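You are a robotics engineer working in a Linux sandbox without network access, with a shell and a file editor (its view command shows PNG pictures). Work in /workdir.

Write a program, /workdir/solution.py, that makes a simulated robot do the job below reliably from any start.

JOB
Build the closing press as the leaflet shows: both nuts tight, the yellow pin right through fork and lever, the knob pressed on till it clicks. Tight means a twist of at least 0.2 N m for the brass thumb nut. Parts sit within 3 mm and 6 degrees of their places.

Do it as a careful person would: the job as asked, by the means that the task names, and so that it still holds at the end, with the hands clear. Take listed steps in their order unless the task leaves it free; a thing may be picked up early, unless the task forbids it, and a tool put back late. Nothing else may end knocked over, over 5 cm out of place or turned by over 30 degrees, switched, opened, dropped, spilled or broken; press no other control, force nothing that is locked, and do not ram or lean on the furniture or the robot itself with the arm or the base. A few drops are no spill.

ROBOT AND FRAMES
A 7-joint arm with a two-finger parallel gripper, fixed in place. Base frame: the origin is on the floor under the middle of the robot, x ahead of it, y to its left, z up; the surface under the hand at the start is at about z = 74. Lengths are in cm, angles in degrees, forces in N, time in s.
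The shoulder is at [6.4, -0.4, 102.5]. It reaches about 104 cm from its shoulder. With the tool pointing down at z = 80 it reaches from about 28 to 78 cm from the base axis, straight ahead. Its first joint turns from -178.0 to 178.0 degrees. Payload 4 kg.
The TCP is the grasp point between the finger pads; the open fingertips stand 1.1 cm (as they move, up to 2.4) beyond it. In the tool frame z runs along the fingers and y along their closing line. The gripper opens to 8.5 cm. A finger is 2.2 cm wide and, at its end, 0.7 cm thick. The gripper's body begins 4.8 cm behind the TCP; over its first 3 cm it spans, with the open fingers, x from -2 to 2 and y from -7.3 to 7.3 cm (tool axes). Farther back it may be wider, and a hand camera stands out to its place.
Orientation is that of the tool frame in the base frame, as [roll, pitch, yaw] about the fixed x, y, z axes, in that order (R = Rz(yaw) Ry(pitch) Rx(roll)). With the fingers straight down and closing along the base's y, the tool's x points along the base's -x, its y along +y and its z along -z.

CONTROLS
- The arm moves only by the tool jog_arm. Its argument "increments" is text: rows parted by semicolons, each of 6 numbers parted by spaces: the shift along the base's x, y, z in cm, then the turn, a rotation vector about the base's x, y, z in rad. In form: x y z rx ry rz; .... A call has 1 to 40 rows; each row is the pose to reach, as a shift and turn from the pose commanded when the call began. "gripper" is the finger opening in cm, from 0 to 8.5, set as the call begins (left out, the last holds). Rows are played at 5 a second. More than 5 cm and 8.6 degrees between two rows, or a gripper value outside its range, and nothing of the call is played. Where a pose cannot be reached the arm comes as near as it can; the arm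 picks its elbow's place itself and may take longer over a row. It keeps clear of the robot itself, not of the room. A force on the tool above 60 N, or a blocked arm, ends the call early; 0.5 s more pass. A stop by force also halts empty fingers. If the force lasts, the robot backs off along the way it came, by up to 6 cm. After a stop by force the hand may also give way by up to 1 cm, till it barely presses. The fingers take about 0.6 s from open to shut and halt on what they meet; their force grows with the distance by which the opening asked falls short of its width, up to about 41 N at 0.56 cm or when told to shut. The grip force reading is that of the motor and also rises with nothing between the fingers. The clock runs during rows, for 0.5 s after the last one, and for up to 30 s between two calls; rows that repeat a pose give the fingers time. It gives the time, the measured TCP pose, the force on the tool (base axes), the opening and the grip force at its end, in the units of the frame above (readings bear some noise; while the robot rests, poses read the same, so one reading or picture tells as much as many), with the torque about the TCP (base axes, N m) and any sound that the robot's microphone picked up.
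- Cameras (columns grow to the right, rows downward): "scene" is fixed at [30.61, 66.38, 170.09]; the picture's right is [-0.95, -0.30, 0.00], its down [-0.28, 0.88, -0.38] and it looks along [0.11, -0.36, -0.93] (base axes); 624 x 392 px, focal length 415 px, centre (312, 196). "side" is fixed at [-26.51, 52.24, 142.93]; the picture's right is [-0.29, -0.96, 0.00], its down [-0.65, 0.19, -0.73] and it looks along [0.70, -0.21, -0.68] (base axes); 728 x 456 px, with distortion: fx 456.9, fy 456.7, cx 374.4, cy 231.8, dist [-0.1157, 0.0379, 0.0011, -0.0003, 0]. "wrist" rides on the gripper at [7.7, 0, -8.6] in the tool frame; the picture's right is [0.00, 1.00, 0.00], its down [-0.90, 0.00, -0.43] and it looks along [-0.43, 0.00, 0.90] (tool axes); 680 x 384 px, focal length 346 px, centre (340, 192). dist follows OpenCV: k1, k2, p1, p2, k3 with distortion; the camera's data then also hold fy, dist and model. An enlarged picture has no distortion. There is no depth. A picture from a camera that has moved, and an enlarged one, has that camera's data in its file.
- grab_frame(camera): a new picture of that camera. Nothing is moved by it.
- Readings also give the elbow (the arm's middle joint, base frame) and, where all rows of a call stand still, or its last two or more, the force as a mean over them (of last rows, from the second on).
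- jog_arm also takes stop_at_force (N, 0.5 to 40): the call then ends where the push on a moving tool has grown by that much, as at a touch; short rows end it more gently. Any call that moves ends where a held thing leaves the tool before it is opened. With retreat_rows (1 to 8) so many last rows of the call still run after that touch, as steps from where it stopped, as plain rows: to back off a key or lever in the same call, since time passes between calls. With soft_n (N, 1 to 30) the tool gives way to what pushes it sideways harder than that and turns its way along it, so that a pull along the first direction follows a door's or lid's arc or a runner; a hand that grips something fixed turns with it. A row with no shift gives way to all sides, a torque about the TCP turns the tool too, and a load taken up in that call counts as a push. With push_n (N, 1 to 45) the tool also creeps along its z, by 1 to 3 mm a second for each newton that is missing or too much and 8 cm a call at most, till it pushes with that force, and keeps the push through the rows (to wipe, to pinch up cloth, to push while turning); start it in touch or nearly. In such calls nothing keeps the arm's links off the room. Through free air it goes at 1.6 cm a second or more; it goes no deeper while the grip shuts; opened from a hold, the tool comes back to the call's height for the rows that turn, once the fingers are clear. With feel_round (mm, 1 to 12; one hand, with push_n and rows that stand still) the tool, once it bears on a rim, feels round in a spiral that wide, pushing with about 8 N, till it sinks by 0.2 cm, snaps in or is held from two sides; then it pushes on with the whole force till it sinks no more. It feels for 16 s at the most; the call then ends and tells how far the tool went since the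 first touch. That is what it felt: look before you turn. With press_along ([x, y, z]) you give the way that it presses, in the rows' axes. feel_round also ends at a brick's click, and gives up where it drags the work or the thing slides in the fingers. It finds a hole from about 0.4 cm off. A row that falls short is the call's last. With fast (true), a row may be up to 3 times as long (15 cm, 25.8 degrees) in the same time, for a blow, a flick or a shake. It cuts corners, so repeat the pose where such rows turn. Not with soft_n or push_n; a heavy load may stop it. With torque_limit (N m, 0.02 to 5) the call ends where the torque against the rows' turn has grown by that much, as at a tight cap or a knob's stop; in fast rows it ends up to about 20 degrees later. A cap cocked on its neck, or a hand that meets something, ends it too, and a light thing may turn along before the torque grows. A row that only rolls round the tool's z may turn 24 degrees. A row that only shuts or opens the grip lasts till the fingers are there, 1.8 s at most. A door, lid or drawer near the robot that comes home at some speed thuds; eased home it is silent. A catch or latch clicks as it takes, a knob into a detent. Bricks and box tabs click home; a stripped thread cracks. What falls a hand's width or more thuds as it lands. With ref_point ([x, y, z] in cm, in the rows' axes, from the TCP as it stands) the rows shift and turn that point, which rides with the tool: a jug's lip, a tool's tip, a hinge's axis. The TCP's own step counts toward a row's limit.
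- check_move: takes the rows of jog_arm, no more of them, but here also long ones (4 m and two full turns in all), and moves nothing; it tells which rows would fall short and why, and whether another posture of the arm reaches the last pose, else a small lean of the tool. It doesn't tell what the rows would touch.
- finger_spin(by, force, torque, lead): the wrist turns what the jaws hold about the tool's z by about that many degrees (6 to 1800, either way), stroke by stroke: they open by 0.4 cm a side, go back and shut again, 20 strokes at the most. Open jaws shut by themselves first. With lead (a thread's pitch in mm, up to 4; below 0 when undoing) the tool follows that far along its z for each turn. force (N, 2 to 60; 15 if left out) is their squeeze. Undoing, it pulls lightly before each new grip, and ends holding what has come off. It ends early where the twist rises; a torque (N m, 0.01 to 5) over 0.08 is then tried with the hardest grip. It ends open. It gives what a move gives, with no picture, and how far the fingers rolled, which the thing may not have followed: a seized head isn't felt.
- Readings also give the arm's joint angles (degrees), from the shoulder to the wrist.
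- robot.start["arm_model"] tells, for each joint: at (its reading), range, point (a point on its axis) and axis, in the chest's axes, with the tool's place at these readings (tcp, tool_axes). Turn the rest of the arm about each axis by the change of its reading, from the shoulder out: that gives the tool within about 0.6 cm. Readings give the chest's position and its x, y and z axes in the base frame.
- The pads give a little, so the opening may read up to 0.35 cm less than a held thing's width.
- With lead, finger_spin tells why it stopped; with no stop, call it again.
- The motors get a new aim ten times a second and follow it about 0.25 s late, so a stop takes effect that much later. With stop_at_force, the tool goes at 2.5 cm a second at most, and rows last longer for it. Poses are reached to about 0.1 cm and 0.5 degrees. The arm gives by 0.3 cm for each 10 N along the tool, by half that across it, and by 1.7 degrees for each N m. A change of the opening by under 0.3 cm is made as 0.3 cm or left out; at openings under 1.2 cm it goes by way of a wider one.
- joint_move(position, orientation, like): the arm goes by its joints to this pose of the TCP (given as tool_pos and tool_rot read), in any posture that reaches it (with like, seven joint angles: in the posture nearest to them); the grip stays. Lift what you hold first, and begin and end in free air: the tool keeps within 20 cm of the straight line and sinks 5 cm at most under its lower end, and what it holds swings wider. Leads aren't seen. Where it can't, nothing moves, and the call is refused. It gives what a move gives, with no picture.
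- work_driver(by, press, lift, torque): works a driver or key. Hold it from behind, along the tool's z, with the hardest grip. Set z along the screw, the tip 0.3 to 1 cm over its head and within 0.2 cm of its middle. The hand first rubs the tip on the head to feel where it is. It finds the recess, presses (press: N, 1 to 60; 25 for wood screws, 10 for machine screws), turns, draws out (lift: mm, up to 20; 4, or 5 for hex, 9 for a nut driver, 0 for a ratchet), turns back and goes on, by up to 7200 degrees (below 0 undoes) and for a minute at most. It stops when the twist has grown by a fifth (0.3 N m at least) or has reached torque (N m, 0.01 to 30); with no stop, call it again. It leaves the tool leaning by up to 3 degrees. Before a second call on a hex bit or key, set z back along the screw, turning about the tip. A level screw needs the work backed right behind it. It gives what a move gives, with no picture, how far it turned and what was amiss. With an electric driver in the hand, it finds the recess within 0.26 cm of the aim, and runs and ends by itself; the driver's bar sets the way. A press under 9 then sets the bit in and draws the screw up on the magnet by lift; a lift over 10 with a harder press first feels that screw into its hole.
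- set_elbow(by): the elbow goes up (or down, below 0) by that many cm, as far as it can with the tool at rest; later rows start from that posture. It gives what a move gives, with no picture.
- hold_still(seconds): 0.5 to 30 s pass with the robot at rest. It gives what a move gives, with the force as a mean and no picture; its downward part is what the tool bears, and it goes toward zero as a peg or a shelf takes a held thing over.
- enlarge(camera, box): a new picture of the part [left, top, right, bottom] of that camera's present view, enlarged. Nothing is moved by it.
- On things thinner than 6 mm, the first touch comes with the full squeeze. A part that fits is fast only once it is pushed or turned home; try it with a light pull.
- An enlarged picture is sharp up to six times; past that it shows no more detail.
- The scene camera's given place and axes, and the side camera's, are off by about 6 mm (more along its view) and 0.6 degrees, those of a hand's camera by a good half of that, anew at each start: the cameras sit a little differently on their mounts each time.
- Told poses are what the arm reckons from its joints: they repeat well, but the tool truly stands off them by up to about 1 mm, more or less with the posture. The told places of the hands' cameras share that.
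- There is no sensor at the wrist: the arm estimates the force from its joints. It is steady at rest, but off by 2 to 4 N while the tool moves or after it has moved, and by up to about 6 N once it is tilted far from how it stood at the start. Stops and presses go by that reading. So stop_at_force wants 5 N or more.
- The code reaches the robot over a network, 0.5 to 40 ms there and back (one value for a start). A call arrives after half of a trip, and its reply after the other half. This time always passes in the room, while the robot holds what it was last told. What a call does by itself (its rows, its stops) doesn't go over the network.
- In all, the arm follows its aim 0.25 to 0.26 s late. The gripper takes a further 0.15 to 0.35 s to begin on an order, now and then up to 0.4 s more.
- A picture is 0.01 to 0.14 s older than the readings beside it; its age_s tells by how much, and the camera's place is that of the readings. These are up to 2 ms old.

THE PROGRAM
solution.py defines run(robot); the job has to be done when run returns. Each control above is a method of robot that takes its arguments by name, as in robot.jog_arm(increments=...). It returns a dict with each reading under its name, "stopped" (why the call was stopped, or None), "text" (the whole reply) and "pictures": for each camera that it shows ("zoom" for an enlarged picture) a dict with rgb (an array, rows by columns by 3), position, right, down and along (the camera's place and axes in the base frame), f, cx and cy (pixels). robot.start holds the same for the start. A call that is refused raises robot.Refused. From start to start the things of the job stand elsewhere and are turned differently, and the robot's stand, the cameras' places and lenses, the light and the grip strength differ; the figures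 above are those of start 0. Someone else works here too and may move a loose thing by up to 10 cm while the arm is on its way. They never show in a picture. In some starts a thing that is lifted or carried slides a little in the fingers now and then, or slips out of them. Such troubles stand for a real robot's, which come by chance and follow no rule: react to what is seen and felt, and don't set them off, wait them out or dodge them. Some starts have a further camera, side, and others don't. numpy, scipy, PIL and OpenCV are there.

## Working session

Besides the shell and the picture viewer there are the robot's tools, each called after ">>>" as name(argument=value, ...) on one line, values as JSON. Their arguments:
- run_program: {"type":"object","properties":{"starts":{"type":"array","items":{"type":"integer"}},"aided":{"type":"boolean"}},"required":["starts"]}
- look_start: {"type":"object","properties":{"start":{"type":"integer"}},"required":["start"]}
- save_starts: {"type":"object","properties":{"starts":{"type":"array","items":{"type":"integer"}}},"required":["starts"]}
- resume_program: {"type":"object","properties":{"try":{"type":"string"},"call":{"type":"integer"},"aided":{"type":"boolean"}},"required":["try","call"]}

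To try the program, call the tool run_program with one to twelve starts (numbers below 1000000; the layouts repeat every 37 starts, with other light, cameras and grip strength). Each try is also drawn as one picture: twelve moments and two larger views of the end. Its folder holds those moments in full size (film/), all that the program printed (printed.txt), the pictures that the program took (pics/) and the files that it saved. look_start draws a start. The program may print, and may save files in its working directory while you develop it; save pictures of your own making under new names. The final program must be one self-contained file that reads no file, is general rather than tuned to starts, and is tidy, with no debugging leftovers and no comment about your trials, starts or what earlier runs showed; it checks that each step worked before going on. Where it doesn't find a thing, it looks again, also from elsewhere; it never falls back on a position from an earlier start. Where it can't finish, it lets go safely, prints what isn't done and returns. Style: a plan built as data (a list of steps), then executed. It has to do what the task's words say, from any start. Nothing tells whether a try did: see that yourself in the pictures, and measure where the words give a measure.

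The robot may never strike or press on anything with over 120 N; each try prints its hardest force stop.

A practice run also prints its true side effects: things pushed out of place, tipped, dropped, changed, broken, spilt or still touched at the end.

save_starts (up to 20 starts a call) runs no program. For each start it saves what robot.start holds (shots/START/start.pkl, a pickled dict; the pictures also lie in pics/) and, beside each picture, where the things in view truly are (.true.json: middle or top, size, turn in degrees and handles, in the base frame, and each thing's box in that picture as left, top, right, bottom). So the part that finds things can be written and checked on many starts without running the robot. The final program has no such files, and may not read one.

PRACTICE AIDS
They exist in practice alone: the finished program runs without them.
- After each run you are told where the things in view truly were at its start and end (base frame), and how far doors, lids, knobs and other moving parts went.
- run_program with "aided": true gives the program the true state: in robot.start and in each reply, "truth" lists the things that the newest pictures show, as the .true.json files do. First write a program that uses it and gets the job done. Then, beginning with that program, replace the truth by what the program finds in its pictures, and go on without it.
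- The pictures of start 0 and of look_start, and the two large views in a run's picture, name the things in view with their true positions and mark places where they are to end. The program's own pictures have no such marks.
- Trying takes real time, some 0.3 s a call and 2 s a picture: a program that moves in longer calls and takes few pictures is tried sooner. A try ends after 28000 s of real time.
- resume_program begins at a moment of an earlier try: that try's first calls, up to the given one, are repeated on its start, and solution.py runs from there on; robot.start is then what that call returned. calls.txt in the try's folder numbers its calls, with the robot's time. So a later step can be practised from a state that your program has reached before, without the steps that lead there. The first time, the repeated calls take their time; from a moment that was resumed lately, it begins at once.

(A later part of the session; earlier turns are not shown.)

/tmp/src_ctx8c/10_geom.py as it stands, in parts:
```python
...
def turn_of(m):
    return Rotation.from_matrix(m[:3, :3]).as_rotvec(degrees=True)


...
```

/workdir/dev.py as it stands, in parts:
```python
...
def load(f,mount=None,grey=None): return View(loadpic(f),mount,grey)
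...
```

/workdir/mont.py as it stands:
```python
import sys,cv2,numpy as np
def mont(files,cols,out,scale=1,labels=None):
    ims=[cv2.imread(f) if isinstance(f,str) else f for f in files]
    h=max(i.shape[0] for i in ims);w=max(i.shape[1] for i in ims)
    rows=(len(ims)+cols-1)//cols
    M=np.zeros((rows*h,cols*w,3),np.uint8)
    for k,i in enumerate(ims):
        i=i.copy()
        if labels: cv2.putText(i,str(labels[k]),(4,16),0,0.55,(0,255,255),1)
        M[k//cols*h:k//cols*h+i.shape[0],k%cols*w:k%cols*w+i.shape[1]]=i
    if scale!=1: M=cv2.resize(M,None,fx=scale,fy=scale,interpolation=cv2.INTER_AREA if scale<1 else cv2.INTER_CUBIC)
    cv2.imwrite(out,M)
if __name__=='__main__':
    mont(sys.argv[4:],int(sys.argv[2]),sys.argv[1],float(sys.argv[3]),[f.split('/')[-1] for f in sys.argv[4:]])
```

View /workdir/v/a.png

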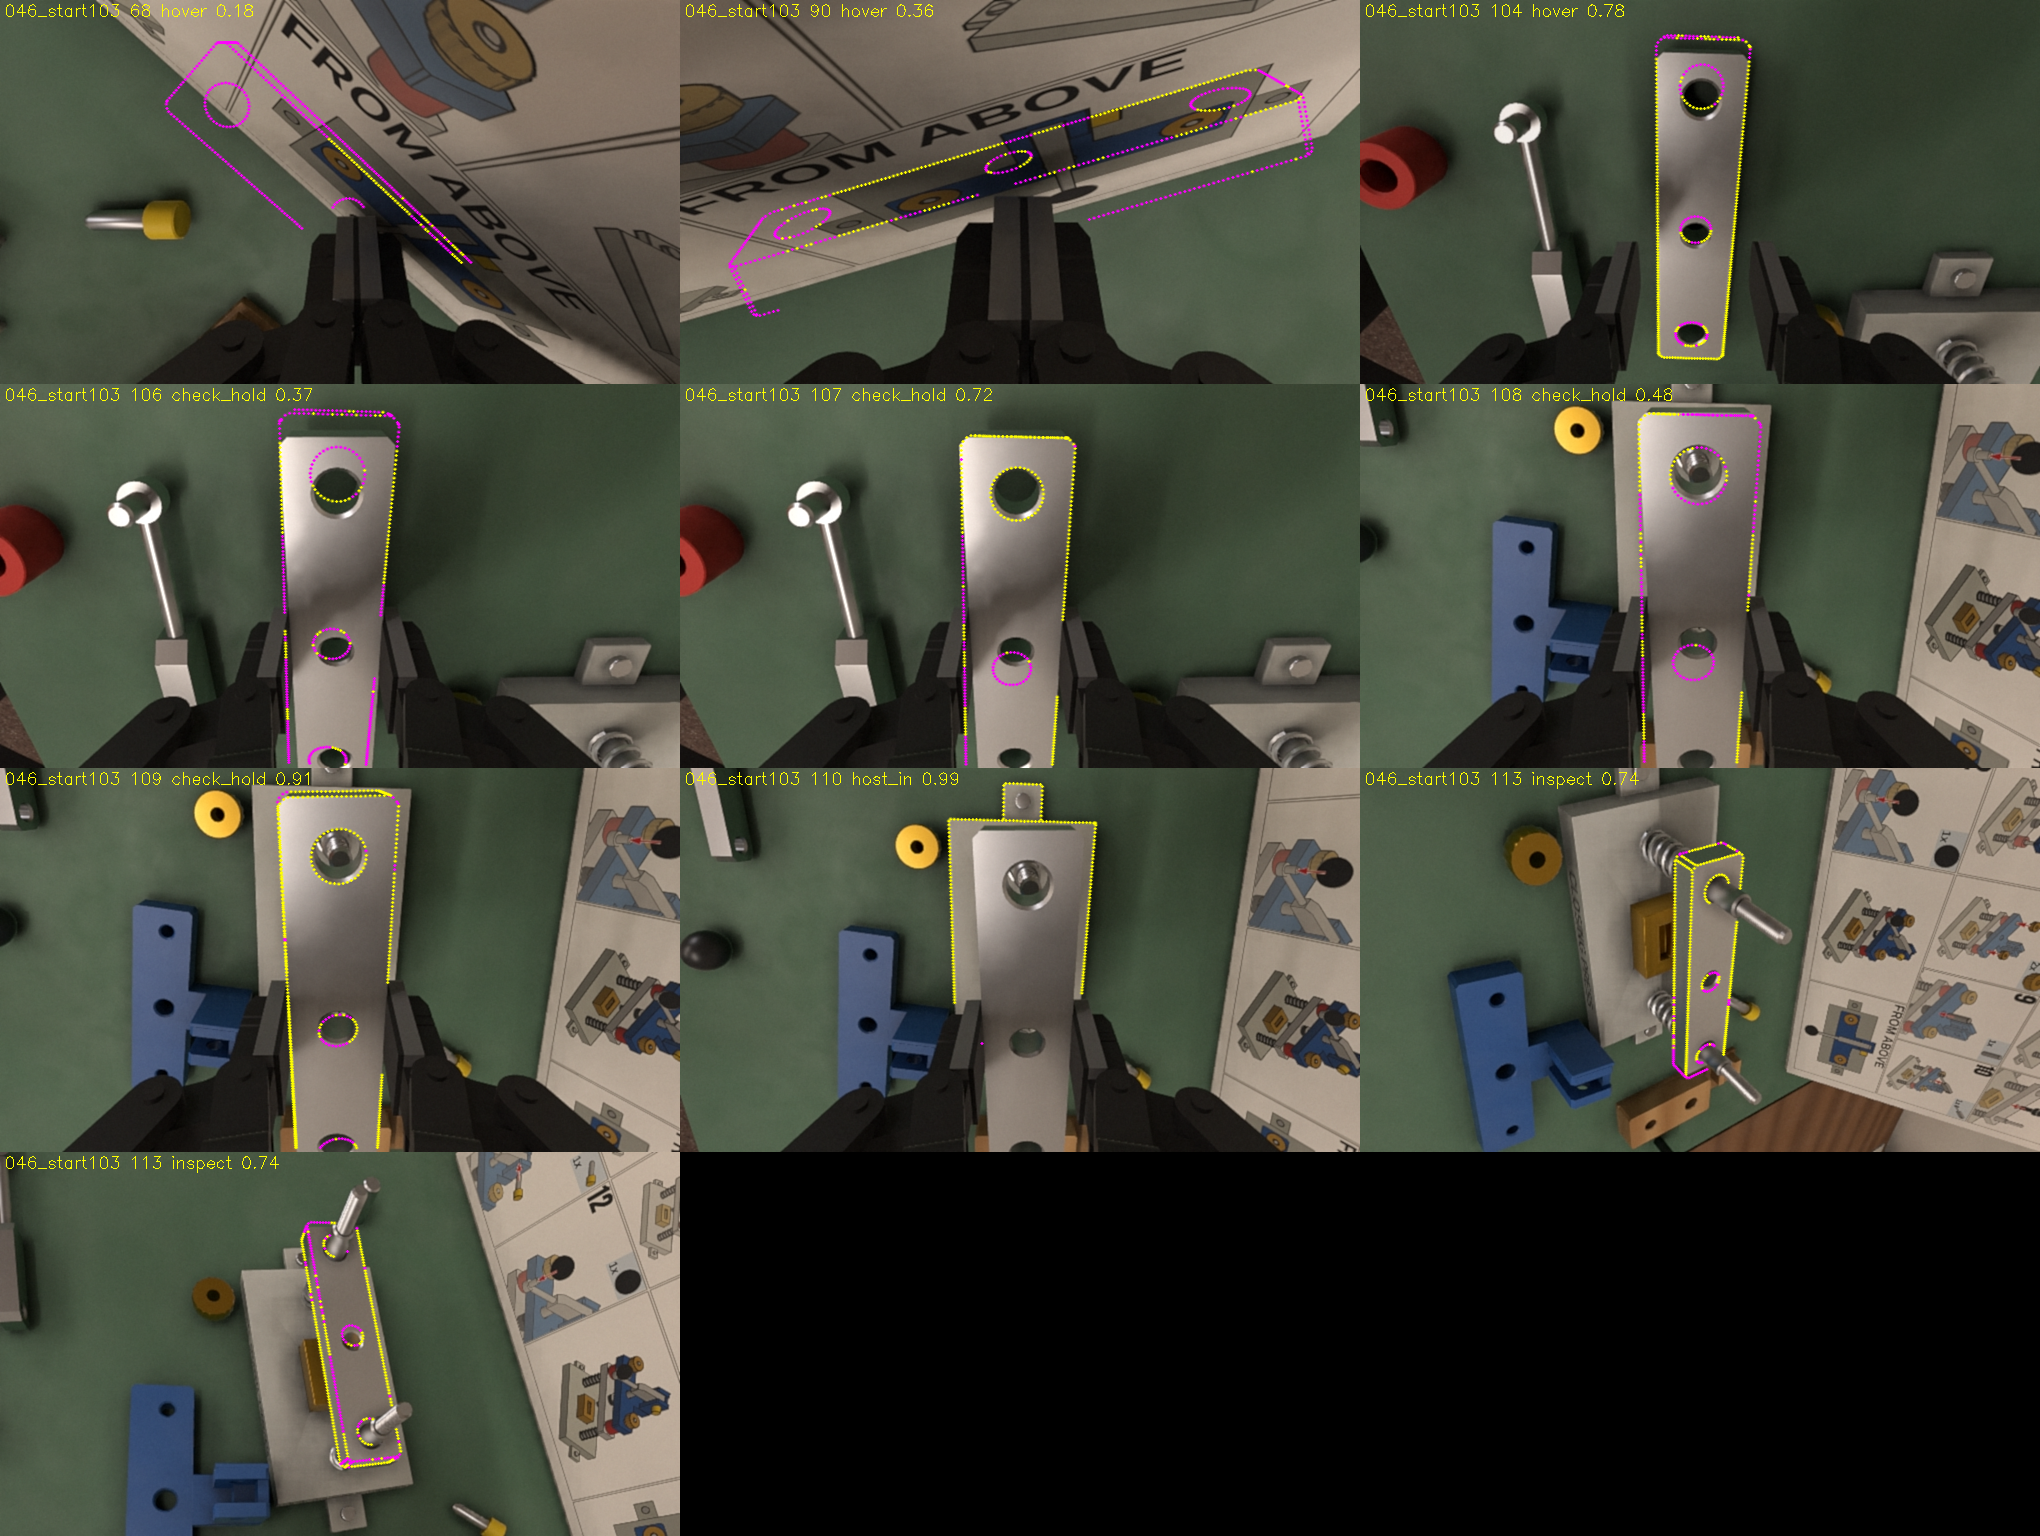

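```bash
cd /workdir && grep -n "fit.* measure ram" runs/046_start103/log.txt | cut -c1-170 | head -30; cat src/30_vision.py
```

```text
134: fit56 measure ram bar score 0.48 n1012 d[ 0.12  0.04 -0.05] r[0. 0. 0.] truth-fit [-39.48   0.6    0.46] tilt 0 yaw -48.0
135: fit57 measure ram bar score 0.48 n1008 d[ 0.12  0.06 -0.18] r[ 0.9 -0.8  0. ] truth-fit [-39.49   0.58   0.58] tilt 0 yaw -48.0
136: fit58 measure ram bar score 0.57 n1074 d[-0.1   0.11 -0.06] r[ 0. -0.  0.] truth-fit [-38.16   0.3   -0.25] tilt 0 yaw -48.0
137: fit59 measure ram bar score 0.53 n914 d[-0.04 -0.17 -0.54] r[ 8.3 -4.4  0.2] truth-fit [-38.22   0.57   0.23] tilt 0 yaw -48.0
138: fit60 measure ram bar score 0.49 n1012 d[ 0.12  0.06 -0.05] r[-0.  0. -0.] truth-fit [-39.45   0.57   0.43] tilt 0 yaw -48.0
139: fit61 measure ram bar score 0.45 n936 d[ 0.11  0.07 -0.31] r[ 0.7 -0.4  0.1] truth-fit [-39.45   0.56   0.68] tilt 0 yaw -48.0
140: fit62 measure ram bar score 0.56 n1068 d[-0.1   0.11 -0.05] r[-0.   0.   0.1] truth-fit [-38.13   0.29  -0.29] tilt 0 yaw -48.0
141: fit63 measure ram bar score 0.56 n1067 d[ 0.02  0.01 -0.26] r[0.6 0.6 0.2] truth-fit [-38.25   0.39  -0.09] tilt 0 yaw -48.0
142: fit64 measure ram bar score 0.54 n1066 d[ 0.07  0.1  -0.06] r[ 0.  0. -0.] truth-fit [-38.98   1.11  -0.32] tilt 0 yaw -48.0
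143: fit65 measure ram bar score 0.49 n948 d[-0.09 -0.09 -0.12] r[ 8.  -5.9  0.1] truth-fit [-38.82   1.3   -0.26] tilt 0 yaw -48.0
144: fit66 measure ram bar score 0.57 n999 d[-0.02  0.01  0.03] r[ 0.   0.  -0.1] truth-fit [-39.3    0.78   0.36] tilt 0 yaw -48.0
145: fit67 measure ram bar score 0.51 n986 d[ 0.14  0.21 -0.25] r[ 7.  -6.6 -0.2] truth-fit [-39.46   0.57   0.64] tilt 0 yaw -48.0
153: fit70 measure ram bar score 0.56 n1043 d[0.52 0.47 0.04] r[0.  0.  0.8] truth-fit [-39.82   0.31   0.32] tilt 0 yaw -48.0
154: fit71 measure ram bar score 0.57 n976 d[0.48 0.43 0.16] r[-2.   2.6  1. ] truth-fit [-39.78   0.35   0.2 ] tilt 0 yaw -48.0
155: fit72 measure ram bar score 0.55 n1044 d[-0.01  0.    0.03] r[0. 0. 0.] truth-fit [-39.83   0.31   0.36] tilt 0 yaw -48.0
156: fit73 measure ram bar score 0.57 n975 d[-0.05 -0.03  0.15] r[-1.4  2.3  0.2] truth-fit [-39.79   0.34   0.24] tilt 0 yaw -48.0
164: fit76 measure ram bar score 0.32 n1037 d[0.45 0.41 0.01] r[ 0.  0. -4.] truth-fit [-40.27  -0.1    0.31] tilt 0 yaw -48.0
165: fit77 measure ram bar score 0.49 n974 d[0.61 0.49 0.11] r[-0.4  1.1  1.4] truth-fit [-40.43  -0.17   0.22] tilt 0 yaw -48.0
166: fit78 measure ram bar score 0.60 n892 d[ 0.03 -0.03 -0.  ] r[-0.  0.  0.] truth-fit [-39.53  -0.74  -0.3 ] tilt 0 yaw -48.0
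167: fit79 measure ram bar score 0.59 n892 d[ 0.04 -0.03 -0.02] r[ 0.1 -0.2 -0. ] truth-fit [-39.54  -0.74  -0.29] tilt 0 yaw -48.0
175: fit82 measure ram bar score 0.52 n879 d[ 0.11 -0.02 -0.04] r[-0. -0. -0.] truth-fit [-39.64  -0.72  -0.26] tilt 0 yaw -48.0
176: fit83 measure ram bar score 0.54 n778 d[ 0.09 -0.05 -0.02] r[-0.9  2.2 -0.1] truth-fit [-39.62  -0.69  -0.29] tilt 0 yaw -48.0
177: fit84 measure ram bar score 0.55 n1062 d[ 0.01 -0.   -0.06] r[0. 0. 0.] truth-fit [-39.44  -0.51  -0.26] tilt 0 yaw -48.0
178: fit85 measure ram bar score 0.55 n1061 d[ 0.02 -0.   -0.11] r[0.1 0.7 0.1] truth-fit [-39.45  -0.51  -0.21] tilt 0 yaw -48.0
179: fit86 measure ram bar score 0.49 n1031 d[ 0.08 -0.04  0.02] r[ 0.  0. -1.] truth-fit [-40.38  -0.19   0.4 ] tilt 0 yaw -48.0
180: fit87 measure ram bar score 0.50 n1006 d[ 0.29  0.19 -0.24] r[ 6.7 -5.6  0. ] truth-fit [-40.59  -0.42   0.66] tilt 0 yaw -48.0
181: fit88 measure ram bar score 0.65 n1047 d[ 0.15 -0.13 -0.01] r[-0. -0. -0.] truth-fit [-39.51  -0.7   -0.24] tilt 0 yaw -48.0
182: fit89 measure ram bar score 0.51 n882 d[-0.16 -0.31 -0.62] r[ 2.5 -1.   0.3] truth-fit [-39.2   -0.52   0.37] tilt 0 yaw -48.0
193: fit92 measure ram bar score 0.11 n730 d[0.26 0.29 0.  ] r[-0.   0.  -5.4] truth-fit [-39.78   1.99  -0.24] tilt 0 yaw -48.0
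194: fit93 measure ram bar score 0.15 n1020 d[0.56 0.65 0.07] r[-1.4  2.2 -4.2] truth-fit [-40.07   1.63  -0.31] tilt 0 yaw -48.0
# ---------------------------------------------------------------- pictures

# Hues as log(red / green) and log(blue / green), against the grey of the press's base.
HUES = {'mat': (-0.23, -0.15), 'grey': (0.01, 0.02), 'red': (0.9, -0.1), 'brass': (0.24, -0.9),
        'blue': (-0.3, 0.42), 'wood': (0.3, -0.3)}
BLACK_BELOW = -0.68


class View:
    """A picture with its camera. `mount` corrects the told place of the camera; `grey` is its white balance."""

    def __init__(self, picture, mount=None, grey=None):
        self.rgb, self.grey = np.ascontiguousarray(picture['rgb']), grey
        self.f, self.centre = picture['f'], np.array([picture['cx'], picture['cy']]) - 0.5
        self.size = np.array(self.rgb.shape[1::-1])
        self.told = pose(picture['position'])
        axes = np.column_stack([picture['right'], picture['down'], picture['along']])
        self.told[:3, :3] = Rotation.from_matrix(axes).as_matrix()
        self.pose = self.told if mount is None else self.told @ mount
        self._slopes, self._masks = None, {}

    @property
    def eye(self):
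        return self.pose[:3, 3]

    def project(self, points, camera=None):
        p = apply(inv(self.pose if camera is None else camera), points)
        return self.f * p[..., :2] / np.maximum(p[..., 2:], 0.1) + self.centre

    def shows(self, pixels, margin=3):
        return ((pixels > margin) & (pixels < self.size - 1 - margin)).all(-1)

    def scale(self, point):
        """Pixels to the cm at that point."""
        return self.f / max((point - self.eye) @ self.pose[:3, 2], 1)

    def tones(self, pixels=None):
        """The two hue values and the log of the brightness, at these pixels or everywhere."""
        rgb = cv2.blur(self.rgb, (3, 3)) if pixels is None else sample(self.rgb, pixels[None])[0]
        logs = np.log(rgb + np.float32(3))
        return np.stack([logs[..., 0] - logs[..., 1], logs[..., 2] - logs[..., 1], logs[..., 1]], -1)

    def has_colour(self, colour, pixels=None):
        a, b, light = np.moveaxis(self.tones(pixels) - self.grey, -1, 0)
        nearest = np.argmin([(a - u) ** 2 + (b - v) ** 2 for u, v in HUES.values()], axis=0)
        if colour in ('steel', 'black'):
            return (nearest == list(HUES).index('grey')) & ((light < BLACK_BELOW) == (colour == 'black'))
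        return nearest == list(HUES).index(colour)

    def mask(self, colour):
        if colour not in self._masks:
            self._masks[colour] = self.has_colour(colour).astype(np.uint8)
        return self._masks[colour]

    def soft(self):
        return cv2.GaussianBlur(np.sqrt(self.rgb.astype(np.float32) + 6), (0, 0), 0.9)

    def edge_profiles(self, pixels, normals, reach):
        """Edge strength (in units of the picture's grain) along each normal, at every half pixel."""
        if self._slopes is None:
            slopes = [cv2.Sobel(self.soft(), cv2.CV_32F, *d) for d in ((1, 0), (0, 1))]
            grain = max(np.median(np.linalg.norm(slopes[0][::3, ::3], axis=2)), 0.08)
            self._slopes = [s / grain for s in slopes]
        offsets = np.arange(-2 * reach, 2 * reach + 1) / 2
        tangents = normals[:, ::-1] * [1, -1]
        line = pixels[:, None] + offsets[:, None] * normals[:, None]
        gx, gy = (np.mean([sample(s, line + k * tangents[:, None]) for k in (-1.2, 0, 1.2)], axis=0)
                  for s in self._slopes)
        across, along = (np.linalg.norm(gx * d[:, :1, None] + gy * d[:, 1:, None], axis=2)
                         for d in (normals, tangents))
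        return np.maximum(across - 0.6 * along, 0)


def sample(image, pixels):
    return cv2.remap(image, pixels.astype(np.float32), None, cv2.INTER_LINEAR, borderMode=cv2.BORDER_REPLICATE)


class Edges:
    """The outline of a body as a view should show it, and the edges found in the picture near to it."""

    def __init__(self, view, body, others=(), reach=4, count=400):
        self.view, self.reach = view, int(np.ceil(reach))
        scale = view.scale(body.pose[:3, 3])
        step = max(3 / scale, sum(s.half.sum() for s in body.solids if s.drawn) * 3 / count)
        points, tangents = body.outline(view.eye, step)
        world = apply(body.pose, points)
        pixels = view.project(world)
        ahead = view.project(apply(body.pose, points + 0.01 * tangents)) - pixels
        keep = view.shows(pixels) & (np.linalg.norm(ahead, axis=1) > 0.002 * scale)
        for other in others:
            keep &= ~other.hides(view.eye, world, 0.03)
        self.points, self.pixels = points[keep], pixels[keep]
        self.normals = unit(ahead[keep])[:, ::-1] * [1, -1]
        self.peaks = np.zeros((len(self.points), 4 * self.reach + 1))
        self.offsets = self.peaks + np.arange(-2 * self.reach, 2 * self.reach + 1) / 2
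        if len(self.points):
            g = view.edge_profiles(self.pixels, self.normals, self.reach)
            left, mid, right = g[:, :-2], g[:, 1:-1], g[:, 2:]
            top = (mid > left) & (mid >= right) & (mid > 2.0)
            self.peaks[:, 1:-1] = top * mid / (mid + 6)
            self.offsets[:, 1:-1] += top * 0.25 * (left - right) / np.minimum(left - 2 * mid + right, -1e-6)

    def travel(self, body_pose, camera=None):
        """How far (pixels) each point lies along its normal with the body at that pose."""
        return ((self.view.project(apply(body_pose, self.points), camera) - self.pixels) * self.normals).sum(1)

    def support(self, travel, width):
        """Mean edge strength met by the outline, for each row of `travel`."""
        span = np.arange(-int(4 * width), int(4 * width) + 1)
        padded = np.pad(self.peaks, ((0, 0), (len(span), len(span))))
        spread = np.max([np.roll(padded, k, 1) * np.exp(-0.5 * (k / 2 / width) ** 2) for k in span], axis=0)
        index = np.clip(np.rint(2 * (travel + self.reach)).astype(int) + len(span), 0, spread.shape[1] - 1)
        return spread[np.arange(len(self.points)), index].sum(-1)

    def match(self, travel, width):
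        """Offset and weight of the likeliest edge for each point."""
        likely = self.peaks / (1 + ((self.offsets - travel[:, None]) / width) ** 2) ** 2
        best = likely.argmax(1)
        rows = np.arange(len(best))
        return self.offsets[rows, best], likely[rows, best]


def jacobian(function, x, steps):
    base = function(x)
    return base, np.column_stack([(function(x + d) - base) / h for d, h in zip(np.diag(steps), steps)])


def refine(edges, travel, x, spread, widths=(2.5, 1.5, 1.0, 0.8, 0.7, 0.7), trust=1.0):
    """Least squares on the matched edges; travel(x) lists each outline's travel, `spread` is the prior on x."""
    for width in widths:
        now, slope = jacobian(lambda v: np.concatenate(travel(v)), x, spread * 1e-3)
        found = [e.match(t, width) for e, t in zip(edges, travel(x))]
        goal, weight = (np.concatenate(column) for column in zip(*found))
        weight = weight * trust
        normal = slope.T @ (weight[:, None] * slope) + np.diag(1 / spread ** 2)
        x = x + np.linalg.solve(normal, slope.T @ (weight * (goal - now)) - x / spread ** 2)
    return x


Fit = namedtuple('Fit', 'pose score count')


def fit_body(views, body, spread, others=(), rounds=2, pivot=None):
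    """Moves a body until its outline lies on the edges in the views.

    `spread` is how far it may be off: shifts (cm) and turns (degrees) along and about the axes of `pivot`.
    The score is the share of the outline that meets an edge.
    """
    spread = np.array(spread, float)
    spread[3:] *= any(len(solid.curved) < 3 for solid in body.solids)
    free = spread > 0
    pivot = pose(body.pose[:3, 3]) if pivot is None else pivot
    start = inv(pivot) @ body.pose
    random = np.random.default_rng(0)

    def placed(x):
        full = np.zeros(6)
        full[free] = x
        return pivot @ pose(full[:3], full[3:]) @ start

    size = max(np.linalg.norm(np.abs(apply(start, s.mid)) + s.half) for s in body.solids)
    slack = np.hypot(spread[:3].max(), np.radians(spread[3:].max()) * size)
    error = max(s.error for s in body.solids) * max((view.scale(pivot[:3, 3]) for view in views), default=1)
    x, spread = np.zeros(free.sum()), spread[free]
    for attempt in range(rounds):
        wide = attempt == 0
        edges = [Edges(v, Body(body.solids, placed(x)), others,
                       np.clip(1.6 * slack * v.scale(pivot[:3, 3]), 4, 70) if wide else max(5, 2 * error))
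                 for v in views]
        edges = [e for e in edges if len(e.points)]
        if sum(len(e.points) for e in edges) < 12:
            return Fit(body.pose, 0.0, 0)
        if wide:
            slopes = [jacobian(lambda v: e.travel(placed(v)), x, spread * 1e-3)[1] for e in edges]
            elite, noise = np.zeros((1, len(x))), np.diag(spread * 0.7)
            for width in np.geomspace(max(1.5, edges[0].reach / 10), 1.0, 5):
                tries = elite[random.integers(len(elite), size=1500)] + random.normal(size=(1500, len(x))) @ noise
                tries = np.vstack([elite, np.clip(tries, -1.5 * spread, 1.5 * spread)])
                merit = sum(e.support(tries @ s.T, width) for e, s in zip(edges, slopes))
                elite = tries[np.argsort(-merit)[:24]]
                noise = 0.45 * np.linalg.cholesky(np.atleast_2d(np.cov(elite.T)) + np.diag((0.02 * spread) ** 2)).T
            x = elite[0]
        trust = min(30 / np.mean([len(e.points) for e in edges]), 1) / max(error, 1) ** 2
        x = refine(edges, lambda v: [e.travel(placed(v)) for e in edges], x, spread, trust=trust)
    met = np.concatenate([e.match(e.travel(placed(x)), max(1.6, 0.7 * error))[1] for e in edges])
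    return Fit(placed(x), float(np.mean(np.minimum(met / 0.35, 1))), len(met))


def top_side(body):
    """The points that the body shows from above, by their colour."""
    skin, back = body.skin(), inv(body.pose)
    low, high = skin.min(0), skin.max(0)
    spots = low + np.random.default_rng(0).random((500, 3)) * (high - low) * (X + Y)
    eye = apply(back, (low + high) / 2 + 500 * Z)
    rays = apply(back, spots) - eye
    depths = np.array([s.entry(eye, rays, 0.02 if s.hole else -0.04) for s in body.solids])
    for index, solid in enumerate(body.solids):
        on = (depths.argmin(0) == index) & np.isfinite(depths[index])
        if solid.colour and on.any():
            yield solid.colour, apply(body.pose, eye + rays[on] * depths[index, on, None])


def colour_share(views, body, others=()):
    """How much of the body's top side has its colour in the views."""
    hits = []
    for (colour, points), view in itertools.product(top_side(body), views):
        seen = view.shows(view.project(points))
        for other in others:
            seen &= ~other.hides(view.eye, points, 0.03)
        if seen.any():
            hits.append(view.has_colour(colour, view.project(points[seen])))
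    return float(np.concatenate(hits).mean()) if hits else 0.0


def bore_evidence(view, middle, ways):
    """How well a close view of the knob bears out each of these ways for its bore to point.

    The bore is darker than the flat round it. The flat's rim is a sharp edge, while the ball's gleams are soft.
    """
    eye, scale = view.eye - middle, view.scale(middle)
    light = cv2.GaussianBlur(view.tones()[..., 2], (0, 0), 0.02 * scale)
    angles = np.radians(range(0, 360, 18))[:, None, None]
    across = unit(np.cross(ways, eye))
    ring = np.cos(angles) * across + np.sin(angles) * np.cross(ways, across)
    flat, bore = (sample(light, view.project(middle + KNOB_FLAT * ways + radius * ring)) for radius in (0.64, 0.27))
    facing = np.clip(2 * (ways * unit(eye - KNOB_FLAT * ways)).sum(1) - 0.2, 0, 1)
    rim = KNOB_FLAT * ways + np.sqrt(KNOB_RADIUS ** 2 - KNOB_FLAT ** 2) * ring
    pixels = view.project(middle + rim)
    ahead = (np.roll(pixels, 1, 0) - np.roll(pixels, -1, 0)) / 2
    normals = 0.03 * scale * unit(ahead)[..., ::-1] * [1, -1]
    before, on, after = np.abs(np.diff([sample(light, pixels + k * normals) for k in (-3, -1, 1, 3)], axis=0))
    lengths = np.linalg.norm(ahead, axis=2) / scale * (rim @ unit(eye) > 0.6)
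    return (0.4 * (lengths * np.clip((on - 2 * np.minimum(before, after)) / 0.1 - 1, -0.5, 1)).sum(0)
            + facing * np.clip((flat - bore) / 0.3 - 1, -0.5, 1).mean(0))


def knob_turn(views, at):
    """The turn from upright that these close views show of a knob at about that pose."""
    heights, bearings = np.linspace(1, -0.75, 8000), np.arange(8000) * np.pi * (3 - np.sqrt(5))
    ways = np.c_[np.c_[np.cos(bearings), np.sin(bearings)] * np.sqrt(1 - heights ** 2)[:, None], heights]
    evidence = np.zeros(len(ways))
    for view in views:
        fit = fit_body([view], Body(KNOB.solids, at), (0.25, 0.25, 0.25, 0, 0, 0))
        evidence += bore_evidence(view, apply(fit.pose, KNOB.middle), ways)
    bore = ways[evidence.argmax()] if evidence.max() > 0.3 else -Z
    return unit(np.cross(bore + 1e-6 * X, Z)) * angle_between(-Z, bore)


def calibrate(base_views, finger_views, base_pose, mount):
    """Fits the wrist camera's mount and the base's pose to views of the base and of the robot's own fingers."""
    for spread in (0.3, 0.3, 0.1):
        edges, starts = [], []
        for view, solids, at in ([(v, BASE.solids, base_pose) for v in base_views]
                                 + [(v, pads(w), np.eye(4)) for v, w in finger_views]):
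            view.pose = view.told @ mount
            loose = (1, 1, 1, 0, 0, 4) if solids is BASE.solids else (1, 1, 1, 0, 0, 2)
            starts.append(fit_body([view], Body(solids, at), spread * np.array(loose)).pose)
            edges.append(Edges(view, Body(solids, starts[-1]), count=600))

        def travel(x):
            places = [base_pose @ pose(x[6:9], x[9] * Z)] * len(base_views) + [np.eye(4)] * len(finger_views)
            return [e.travel(p, e.view.told @ mount @ pose(x[:3], x[3:6])) for e, p in zip(edges, places)]

        prior = np.array([0.4] * 6 + [1, 1, 1, 2])
        x = np.zeros(10)
        for _ in range(2):
            now, slope = jacobian(lambda v: np.concatenate(travel(v)), x, prior * 1e-3)
            x = x - np.linalg.solve(slope.T @ slope + np.diag(1 / prior ** 2), slope.T @ now + x / prior ** 2)
        x = refine(edges, travel, x, prior, (3, 2, 2, 1.5))
        mount, base_pose = mount @ pose(x[:3], x[3:6]), base_pose @ pose(x[6:9], x[9] * Z)
    return mount, base_pose
```

```bash
cd /workdir && sed -n '/^STEP 2 /,$p' runs/046_start105/log.txt | cut -c1-200 | head -40; cat src/20_models.py
```

```text
STEP 2 right spring call 101
 fit29 measure spring score 0.48 n271 d[-0.2  -0.02 -0.  ] r[0. 0. 0.] truth-fit [-8.62  0.65 -2.69] tilt 0 yaw -106.0
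 fit30 measure spring score 0.44 n285 d[-0.14 -0.12 -0.05] r[ 2.8 -0.2  0. ] truth-fit [-8.67  0.76 -2.65] tilt 0 yaw -106.0
 fit31 measure spring score 0.47 n272 d[0.07 0.06 0.  ] r[0. 0. 0.] truth-fit [ 19.12 -16.78   1.49] tilt 0 yaw 73.0
 fit32 measure spring score 0.45 n269 d[-0.08  0.19 -0.07] r[-1.8 -3.5  0. ] truth-fit [ 19.27 -16.91   1.56] tilt 0 yaw 73.0
GAVE UP the spring is not to be seen
  #163 t354  let_go<recover  p[25.8, 62.29, 102.14] F[0.1, -0.6, 0.2] w8.52 q3=-29 q7=86  
# ---------------------------------------------------------------- the hand

WRIST_CAMERA = np.array([[0, -0.9026, -0.4305, 7.68], [1, 0, 0, 0], [0, -0.4305, 0.9026, -8.55], [0, 0, 0, 1]])
PICTURE, FOCAL = np.array([680, 384]), 346
WIDE_OPEN = 8.5
PAD_POINT = 0.8  # a part is held this far behind the fingertips


def fingertip(opening):
    """How far the fingertips stand beyond the TCP."""
    return 2.39 - 0.985 * (5.715 - np.sqrt(5.715 ** 2 - (opening / 2 - 0.55) ** 2))


def pads(opening):
    tip, corner, solids = fingertip(opening), 0.52, []
    for side in (-1, 1):
        y = (side * (opening / 2 + 0.018), side * (opening / 2 + 0.678))
        solids += [box(1.1, y, (tip - 3.75, tip - corner)), box(1.1 - corner, y, (tip - corner, tip))]
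        solids += [drum(corner, y, at=(s * (1.1 - corner), tip - corner), axis=1) for s in (-1, 1)]
    return solids


def hand_blocks(shut, opening):
    """The room that the hand takes between two openings: spans of x, |y| and z in the tool frame."""
    tip, inner, outer = fingertip(shut), shut / 2, opening / 2
    return np.array([
        [(-0.8, 0.8), (inner, outer + 0.7), (tip - 3.75, tip)],
        [(-1.1, 1.1), (inner, outer + 0.7), (tip - 3.75, tip - 0.3)],
        [(-0.7, 0.7), (inner, outer + 1.3), (tip - 4, tip - 0.5)],
        [(-1.9, 1.9), (inner, outer + 2.9), (-5, tip - 3.75)],
        [(-2, 2), (-1, outer + 3.2), (-6.3, -4.8)],
        [(-2, 2), (-1, 5.6 + 0.4 * outer), (-10, -6.3)],
        [(-3.75, 3.75), (-1, 3.75), (-14, -8.3)],
        [(-5.5, -3.2), (-1, 1.6), (-12, -8.3)],
        [(6.7, 9.4), (-1, 1.4), (-13.5, -8.2)],
        [(-4.7, 7.6), (-1, 4.7), (-35, -13.5)]])


# ---------------------------------------------------------------- the kit

PLATE, SHOULDER, POST_TOP, POST_X = 1.6, 9.45, 12.68, 5.5
KNOB_RADIUS, KNOB_FLAT = 1.4, 1.15  # the knob is a ball, cut flat that far from its middle and bored there
SIDES = (-1, 1)


def slab(x, y, z, corner, colour):
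    """A bar with its upright edges chamfered."""
    (x0, x1), (y0, y1) = span_of(x), span_of(y)
    return prism([(x0, y0 + corner), (x0 + corner, y0), (x1 - corner, y0), (x1, y0 + corner),
                  (x1, y1 - corner), (x1 - corner, y1), (x0 + corner, y1), (x0, y1 - corner)], z, colour)


class Part:
    """A part of the kit, drawn upright with its foot at z = 0.

    fold: how often the shape repeats in a turn about its z (0: it is round); flip: its height, if either end may be up.
    holds: where it can be gripped, the best first: the point between the pads, the closing axis and the width there.
    turns: the ways in which it can lie on the table, the usual one first.
    tips: slanted ways to set it down, on the way to a better one.
    handle: a hold that is too weak to carry it, but serves to roll it upright.
    """

    def __init__(self, name, solids, fold, holds=(), turns=(0 * Z,), tips=(), flip=None, handle=None):
        self.name, self.solids, self.fold, self.flip = name, solids, fold, flip
        self.holds, self.handle = holds, handle
        self.skin = np.vstack([solid.skin() for solid in solids if not solid.hole])
        self.middle = (self.skin.min(0) + self.skin.max(0)) / 2
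        self.rests = [self.resting(pose(turn=turn)) if turn.any() else pose() for turn in turns]
        self.tips = [self.resting(pose(turn=turn)) for turn in tips]

    def resting(self, turn):
        return shifted(turn, -apply(turn, self.middle) * (X + Y) - apply(turn, self.skin)[:, 2].min() * Z)


BASE = Part('base', [
    box(7.8, 4.51, (0, PLATE), 'steel'),
    box(2.3, 1.6, (PLATE - 0.6, PLATE), hole=True, drawn=False),
    *(solid for s in SIDES for solid in (
        box((7.8 * s, 10 * s), 1.2, (0, 0.6), 'steel'),
        drum(0.59, (PLATE, SHOULDER), at=(POST_X * s, 0)),
        drum(0.4, (SHOULDER, POST_TOP - 0.15), at=(POST_X * s, 0), drawn=False),
        drum(0.29, (POST_TOP - 0.15, POST_TOP), at=(POST_X * s, 0))))],
    2)
DIE = Part('die', [
    box(2.2, 1.5, (0, 2.2), 'brass'), box(1.25, 0.43, (1.7, 2.2), hole=True)],
    2, [((0, 0, 2), Y, 3), ((0, 0, 2), X, 4.4), ((0, 0, 1.1), Y, 3), ((0, 0, 1.1), X, 4.4)],
    [0 * Z, 90 * X, 90 * Y, 180 * X], [40 * X, 45 * Y, 115 * X])
SPRING = Part('spring', [
    drum(0.87, (0.25, 4.2), 'grey', coils=12, error=0.12), drum(0.69, (0.25, 4.2), hole=True)],
    0, [((0, 0, 3.7), Y, 1.76), ((0, 0, 2.5), Y, 1.76)], [0 * Z, 90 * Y], flip=4.45)
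RAM = Part('ram bar', [
    slab(7, 1.5, (0, 1.4), 0.2, 'steel'), drum(0.6, (0, 1.4), hole=True),
    *(drum(0.72, (0, 1.4), at=(POST_X * s, 0), hole=True) for s in SIDES)],
    2, [*(((x, 0, 1), Y, 3) for x in (0, -2, 2)), *(((0, s, 0.7), Z, 1.4) for s in SIDES)],
    [0 * Z, 90 * X], [45 * X, 135 * X], flip=1.4)
PUNCH = Part('punch', [
    drum(0.5, (0.05, 2.8), 'black'), drum(1.0, (2.8, 3.73), 'black'), drum(0.93, (3.7, 3.8), 'black')],
    0, [((0, 0, 3.55), Y, 2), ((0, 0, 2.8), Y, 2), ((0, 0, 1.3), Y, 1), ((0, 0, 0.5), Y, 1), ((0, 0, 1.9), Z, 3.8)],
    [0 * Z, 80 * Y, 180 * Y], [120 * Y])
SPACER = Part('spacer', [
    *bevelled(1.3, (0, 2.1), 'red', 0.04), drum(0.745, (0, 2.1), hole=True)],
    0, [((0, 0, 1.3), Y, 2.6), ((0, 0, 2), Y, 2.6), ((0, 0, 1.05), Z, 2.1)], [0 * Z, 90 * Y], flip=2.1)
BRIDGE = Part('bridge', [
    slab(7, (-2.1, 1.5), (0, 1.4), 0.2, 'blue'), box(1.5, (1.5, 5.6), (0, 1.4), 'blue'),
    box((-1.5, -0.655), (2.7, 5.6), (1.4, 5), 'blue'), box((0.655, 1.4), (2.7, 5.6), (1.4, 5), 'blue'),
    box(0.655, (5.05, 5.6), (1.4, 4.6), 'blue'), box(0.655, (3.8, 5.05), (1.4, 2.8), 'blue', drawn=False),
    drum(0.5, (0.9, 1.4), at=(4, 3.8), axis=0, hole=True),
    drum(0.73, (0, 1.4), hole=True), *(drum(0.53, (0, 1.4), at=(POST_X * s, 0), hole=True) for s in SIDES)],
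    1, [((-0.05, 3.9, 3), X, 2.9), *(((3 * s, -0.3, 1), Y, 3.6) for s in SIDES)],
    [0 * Z, 143 * X, 90 * X, -90 * X], [45 * X])
NUT = Part('thumb nut', [
    drum(1.31, (0.5, 1.5), 'brass'), drum(0.8, (0, 0.5), 'brass'), drum(0.425, (0, 1.5), hole=True)],
    0, [((0, 0, 1.25), Y, 2.65), ((0, 0, 1.7), Y, 2.65), ((0, 0, 0.75), Z, 1.5)],
    [0 * Z, 45 * Y, 90 * Y, 180 * Y])
ROD = Part('push rod', [
    drum(0.597, (0.11, 3.79), 'steel'), drum(0.51, (0, 3.9), 'steel')],
    0, [((0, 0, 3.5), Y, 1.2), ((0, 0, 2), Y, 1.2), ((0, 0, 1.95), Z, 3.9)], [0 * Z, 90 * Y], flip=3.9)
LEVER = Part('lever', [
    prism([(-5.42, 0), (0.6, 0), (1, 0.4), (1, 1.6), (0.6, 2), (-4.62, 2), (-5.42, 1.5)], 0.6, 'steel', axis=0),
    drum(0.29, (-10.3, -5.42), at=(0, 1.05), axis=1), drum(0.69, (0.63, 1.4), 'steel', at=(0, -10.85)),
    drum(0.31, (1.4, 2.7), at=(0, -10.85)), drum(0.55, 0.6, at=(0, 1), axis=0, hole=True)],
    1, [*(((0, y, 1.15), X, 1.2) for y in (-3.4, -4.6, -1.8)), ((0, -3.2, 1), Z, 2)],
    [0 * Z, 90 * Y, -90 * Y], handle=((0, -10.85, 2.55), Y, 0.62))
PIN = Part('pin', [
    *bevelled(0.7, (2.6, 3.8), 'brass'), drum(0.395, (0.4, 2.6), rims=False), drum(0.2, (-0.02, 0))],
    0, [*(((0, 0, z), Y, 1.4) for z in (4.05, 3.2, 2.3)), ((0, 0, 1.3), Y, 0.8), ((0, 0, 1.9), Z, 3.8)],
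    [83 * Y, 115 * Y, 180 * Y])
KNOB = Part('knob', [
    ball(KNOB_RADIUS, (0, 0, 1.1), 'black')],
    0, [((0, 0, 1.25), Y, 2.78)], tips=[77 * Y, 112 * Y, 137 * Y])
RACK = Part('rack', [
    slab(2.02, (-6.2, 2.06), (0, 2.3), 0.15, 'wood'), box(2.02, (2.06, 6.24), (0, 0.45), 'wood'),
    box((-1.81, 0.23), (3.43, 5.88), (0.45, 1.77), 'wood'),
    drum(0.54, (0, 2.3), at=(0, -4.18), hole=True), drum(0.64, (0, 2.3), hole=True)],
    1)
PLAINEST_FIRST = [BRIDGE, RACK, RAM, DIE, SPACER, NUT, KNOB, LEVER, PIN, PUNCH, ROD, SPRING]
```

```bash
cd /workdir && cat t_sv.py | head -40; cat dev.py | head -60; python3 - <<'E'
import pickle,glob,numpy as np
from dev import *
for d in sorted(glob.glob('runs/046_*'))+sorted(glob.glob('runs/039_*')):
    try: s=pickle.load(open(d+'/state_0.pkl','rb'))
    except Exception as e: print(d,e); continue
    print(d[5:], s['mount'][:3,3].round(2), turn_of(s['mount']).round(2), s['frame'][:3,3].round(2), s['grey'].round(2))
E
```

```text
from dev import *
L=pickle.load(open('layouts.pkl','rb'))
for run in sys.argv[1:]:
    s=int(run.split('start')[1])%37
    b,V=scan_of(run); b.scan=lambda *a:V
    b.survey([st.part for st in PLAN]); out=[]
    for t in L[s][1]:
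        if t['name'] in KIND:
            c=[np.linalg.norm((middle_of(x)-t['centre'])[:2]) for x in b.loose if x.part is KIND[t['name']]]
            if not c or min(c)>0.45: out.append((t['name'],t['centre'],round(min(c),1) if c else None))
    print(run,len(b.loose),out,flush=True)
import glob,json,pickle,os,sys
import numpy as np
np.set_printoptions(precision=3,suppress=True,linewidth=170)
for _f in sorted(glob.glob('/workdir/src/*.py')): exec(compile(open(_f).read(),_f,'exec'))
from mont import mont
def loadpic(f):
    j=json.load(open(f[:-3]+'json')); j['rgb']=cv2.imread(f)[:,:,::-1].copy(); return j
def load(f,mount=None,grey=None): return View(loadpic(f),mount,grey)
def draw(view,bodies,others=(),k=1,im=None,col=(0,255,255)):
    if im is None: im=cv2.resize(view.rgb[:,:,::-1],None,fx=k,fy=k,interpolation=cv2.INTER_CUBIC)
    for b in bodies:
        e=Edges(view,b,others,3)
        if not len(e.points): continue
        o,w=e.match(np.zeros(len(e.points)),1.6)
        for p,ww in zip(e.pixels,w):
            cv2.circle(im,tuple(np.rint(((p+0.5)*k-0.5)*8).astype(int).tolist()),7,col if ww>0.2 else (255,0,255),-1,cv2.LINE_AA,3)
    return im
import inspect
def shape_fit(views,fn,P,pspread,mount=None,fixed=(),sig=0.1,iters=5,others=(),per_view=0.02):
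    allp={k:v.default for k,v in inspect.signature(fn).parameters.items()}
    names=[k for k in allp if k not in fixed]
    d=np.array([allp[k] for k in names],float); ps=np.maximum(np.array(pspread,float),1e-5)
    nv=len(views); offs=np.zeros((nv,3)); cams=[v.pose for v in views]
    mk=lambda d: fn(**{**allp,**dict(zip(names,d))})
    for it in range(iters):
        S=mk(d);E=[];J=[];idx=[]
        for k,v in enumerate(views):
            v.pose=shifted(cams[k],offs[k]); e=Edges(v,Body(S,P),others,8,900)
            if not len(e.points): continue
            eye=apply(inv(P),v.eye); step=max(3/v.scale(P[:3,3]),sum(s.half.sum() for s in S if s.drawn)*3/900)
            al=lambda S:np.vstack([s.outline(eye,step)[0] for s in S if s.drawn])
            A=al(S); j=np.array([np.argmin(np.abs(A-p).sum(1)) for p in e.points]); cols=[]
            for h in np.eye(len(d))*1e-6:
                B=al(mk(d+h)); sg=1
                if len(B)!=len(A): B=al(mk(d-h)); sg=-1
                cols.append(sg*(B[j]-A[j])/1e-6 if len(B)==len(A) else 0*A[j])
            E.append(e);idx.append(k);J.append(np.stack(cols,-1))
        def travel(x):
            P2=P@pose(x[:3],x[3:6]); o=x[6+len(d):].reshape(-1,3)
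            return [((e.view.project(apply(P2,e.points+j@x[6:6+len(d)]),shifted(cams[k],offs[k]+o[k]))-e.pixels)*e.normals).sum(1) for e,j,k in zip(E,J,idx)]
        sp=np.r_[ps,np.full(len(d),sig),np.full(3*nv,max(per_view,1e-5))]
        x=refine(E,travel,np.zeros(len(sp)),sp,(4,3,2,1.5,1) if it<2 else (1.5,1,0.8))
        P=P@pose(x[:3],x[3:6]); d=d+x[6:6+len(d)]; offs+=x[6+len(d):].reshape(-1,3)
    for k,v in enumerate(views): v.pose=shifted(cams[k],offs[k])
    print({k:round(float(a),3) for k,a in zip(names,d)},' pose',P[:3,3],turn_of(P))
    return mk(d),P
KIND={'brass die':DIE,'ram bar':RAM,'black punch':PUNCH,'blue bridge':BRIDGE,'push rod':ROD,'steel lever':LEVER,'yellow pivot pin':PIN,'return spring':SPRING,'red spacer':SPACER,'black ball knob':KNOB,'brass thumb nut':NUT}
def truth_pose(t,z=74.0):
    k=KIND[t['name']]; P=pose([*t['centre'][:2],z],t['yaw']*Z)
    if k is BRIDGE: P=P@pose(-1.75*Y)
    if k is LEVER: P=P@pose(5.25*Y)
    if k is PIN: P=P@PIN.rests[0]
    return P
def survey_of(run):
    S=pickle.load(open(f'/workdir/runs/{run}/state.pkl','rb'))
    fs=sorted(glob.glob(f'/workdir/runs/{run}/pics/*zoom.png'))
    S['views']=[load(f,S['mount']) for f in fs[-12:]]; S['cal']=[load(f,S['mount']) for f in fs[-19:-13]]
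    g=np.median([np.median(v.tones(v.project(apply(S['frame'],[(x,y,1.6) for x in(-3,0,3) for y in(-3,3)]))),0) for v in S['cal']],0)
    for v in S['views']+S['cal']: v.grey=g
    S['parts']=[(KIND[t['name']],truth_pose(t,S['frame'][2,3])) for t in S['truth'] if t['name'] in KIND]
046_start100 [-0.13  0.32 -0.08] [0.2  0.12 0.16] [42.7  50.69 74.11] [ 0.04 -0.08  5.14]
046_start101 [ 0.22 -0.06 -0.26] [ 0.74 -0.06  0.14] [50.91 15.54 73.91] [ 0.06 -0.09  5.01]
046_start102 [-0.1  0.4 -0.5] [ 0.34 -0.13  0.17] [46.32 47.15 74.15] [ 0.05 -0.07  5.06]
046_start103 [-0.2   0.14 -0.31] [ 0.69  0.23 -1.75] [35.64 50.55 73.58] [ 0.06 -0.09  5.03]
046_start104 [-0.18 -0.08 -0.79] [ 0.09  0.08 -0.08] [39.32 46.98 74.04] [ 0.01 -0.04  4.92]
046_start105 [-0.06  0.58 -0.07] [ 0.42 -0.72 -1.04] [50.05 43.5  74.06] [ 0.04 -0.06  5.14]
046_start106 [ 0.23  0.03 -0.87] [-0.33  0.23 -0.47] [39.25 40.   74.03] [ 0.03 -0.08  4.9 ]
046_start107 [ 0.55 -0.03 -0.1 ] [ 0.14 -0.2   0.07] [51.06 -4.36 74.02] [ 0.04 -0.05  5.01]
046_start108 [ 0.09  0.12 -0.03] [0.17 0.04 0.05] [50.98  0.53 74.04] [ 0.01 -0.1   4.99]
046_start109 [ 0.18 -0.    0.18] [ 0.1   0.24 -0.09] [35.78 43.46 73.95] [ 0.06 -0.15  4.94]
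046_start110 [-0.31  0.2  -0.5 ] [-0.37  0.08 -0.15] [35.65 50.57 74.04] [ 0.08 -0.1   4.79]
046_start111 [-0.42 -0.13  0.09] [ 0.3   0.06 -0.45] [39.26 39.97 74.03] [ 0.07 -0.15  4.93]
039_start37 [-0.02 -0.13  0.05] [-0.16  0.46 -0.48] [39.24 40.08 74.05] [ 0.   -0.1   4.94]
039_start41 [ 0.22  0.28 -0.41] [ 0.28 -0.19 -0.42] [32.16 46.99 74.01] [ 0.04 -0.09  5.  ]
039_start49 [0.13 0.24 0.38] [0.05 0.21 0.23] [46.39 40.05 74.02] [ 0.03 -0.08  5.18]
039_start59 [ 0.08  0.09 -0.02] [-0.01 -0.17  0.1 ] [49.83 43.5  74.04] [ 0.03 -0.08  5.08]
039_start62 [-0.24 -0.11 -0.29] [ 0.09  0.26 -0.1 ] [39.24 39.97 73.96] [ 0.05 -0.09  5.11]
039_start63 [ 0.09 -0.09  0.43] [ 0.51 -0.09 -0.12] [42.77 50.6  74.04] [ 0.07 -0.09  5.14]
039_start64 [ 0.18  0.13 -0.46] [-0.04  0.26  0.54] [51.01 15.42 73.98] [ 0.07 -0.13  5.24]
039_start65 [0.07 0.14 0.03] [0.01 0.16 0.03] [46.24 47.06 74.02] [ 0.05 -0.07  5.14]
039_start66 [ 0.19  0.54 -0.93] [ 0.05  0.23 -0.08] [35.66 50.59 73.96] [-0.02 -0.03  5.05]
039_start71 [ 0.05 -0.01 -0.18] [-0.15  0.05  0.18] [50.96  0.51 74.05] [ 0.01 -0.07  4.94]
039_start72 [ 0.06 -0.22 -0.1 ] [-0.21 -0.05 -0.08] [35.7  43.45 73.99] [ 0.09 -0.12  5.04]
```

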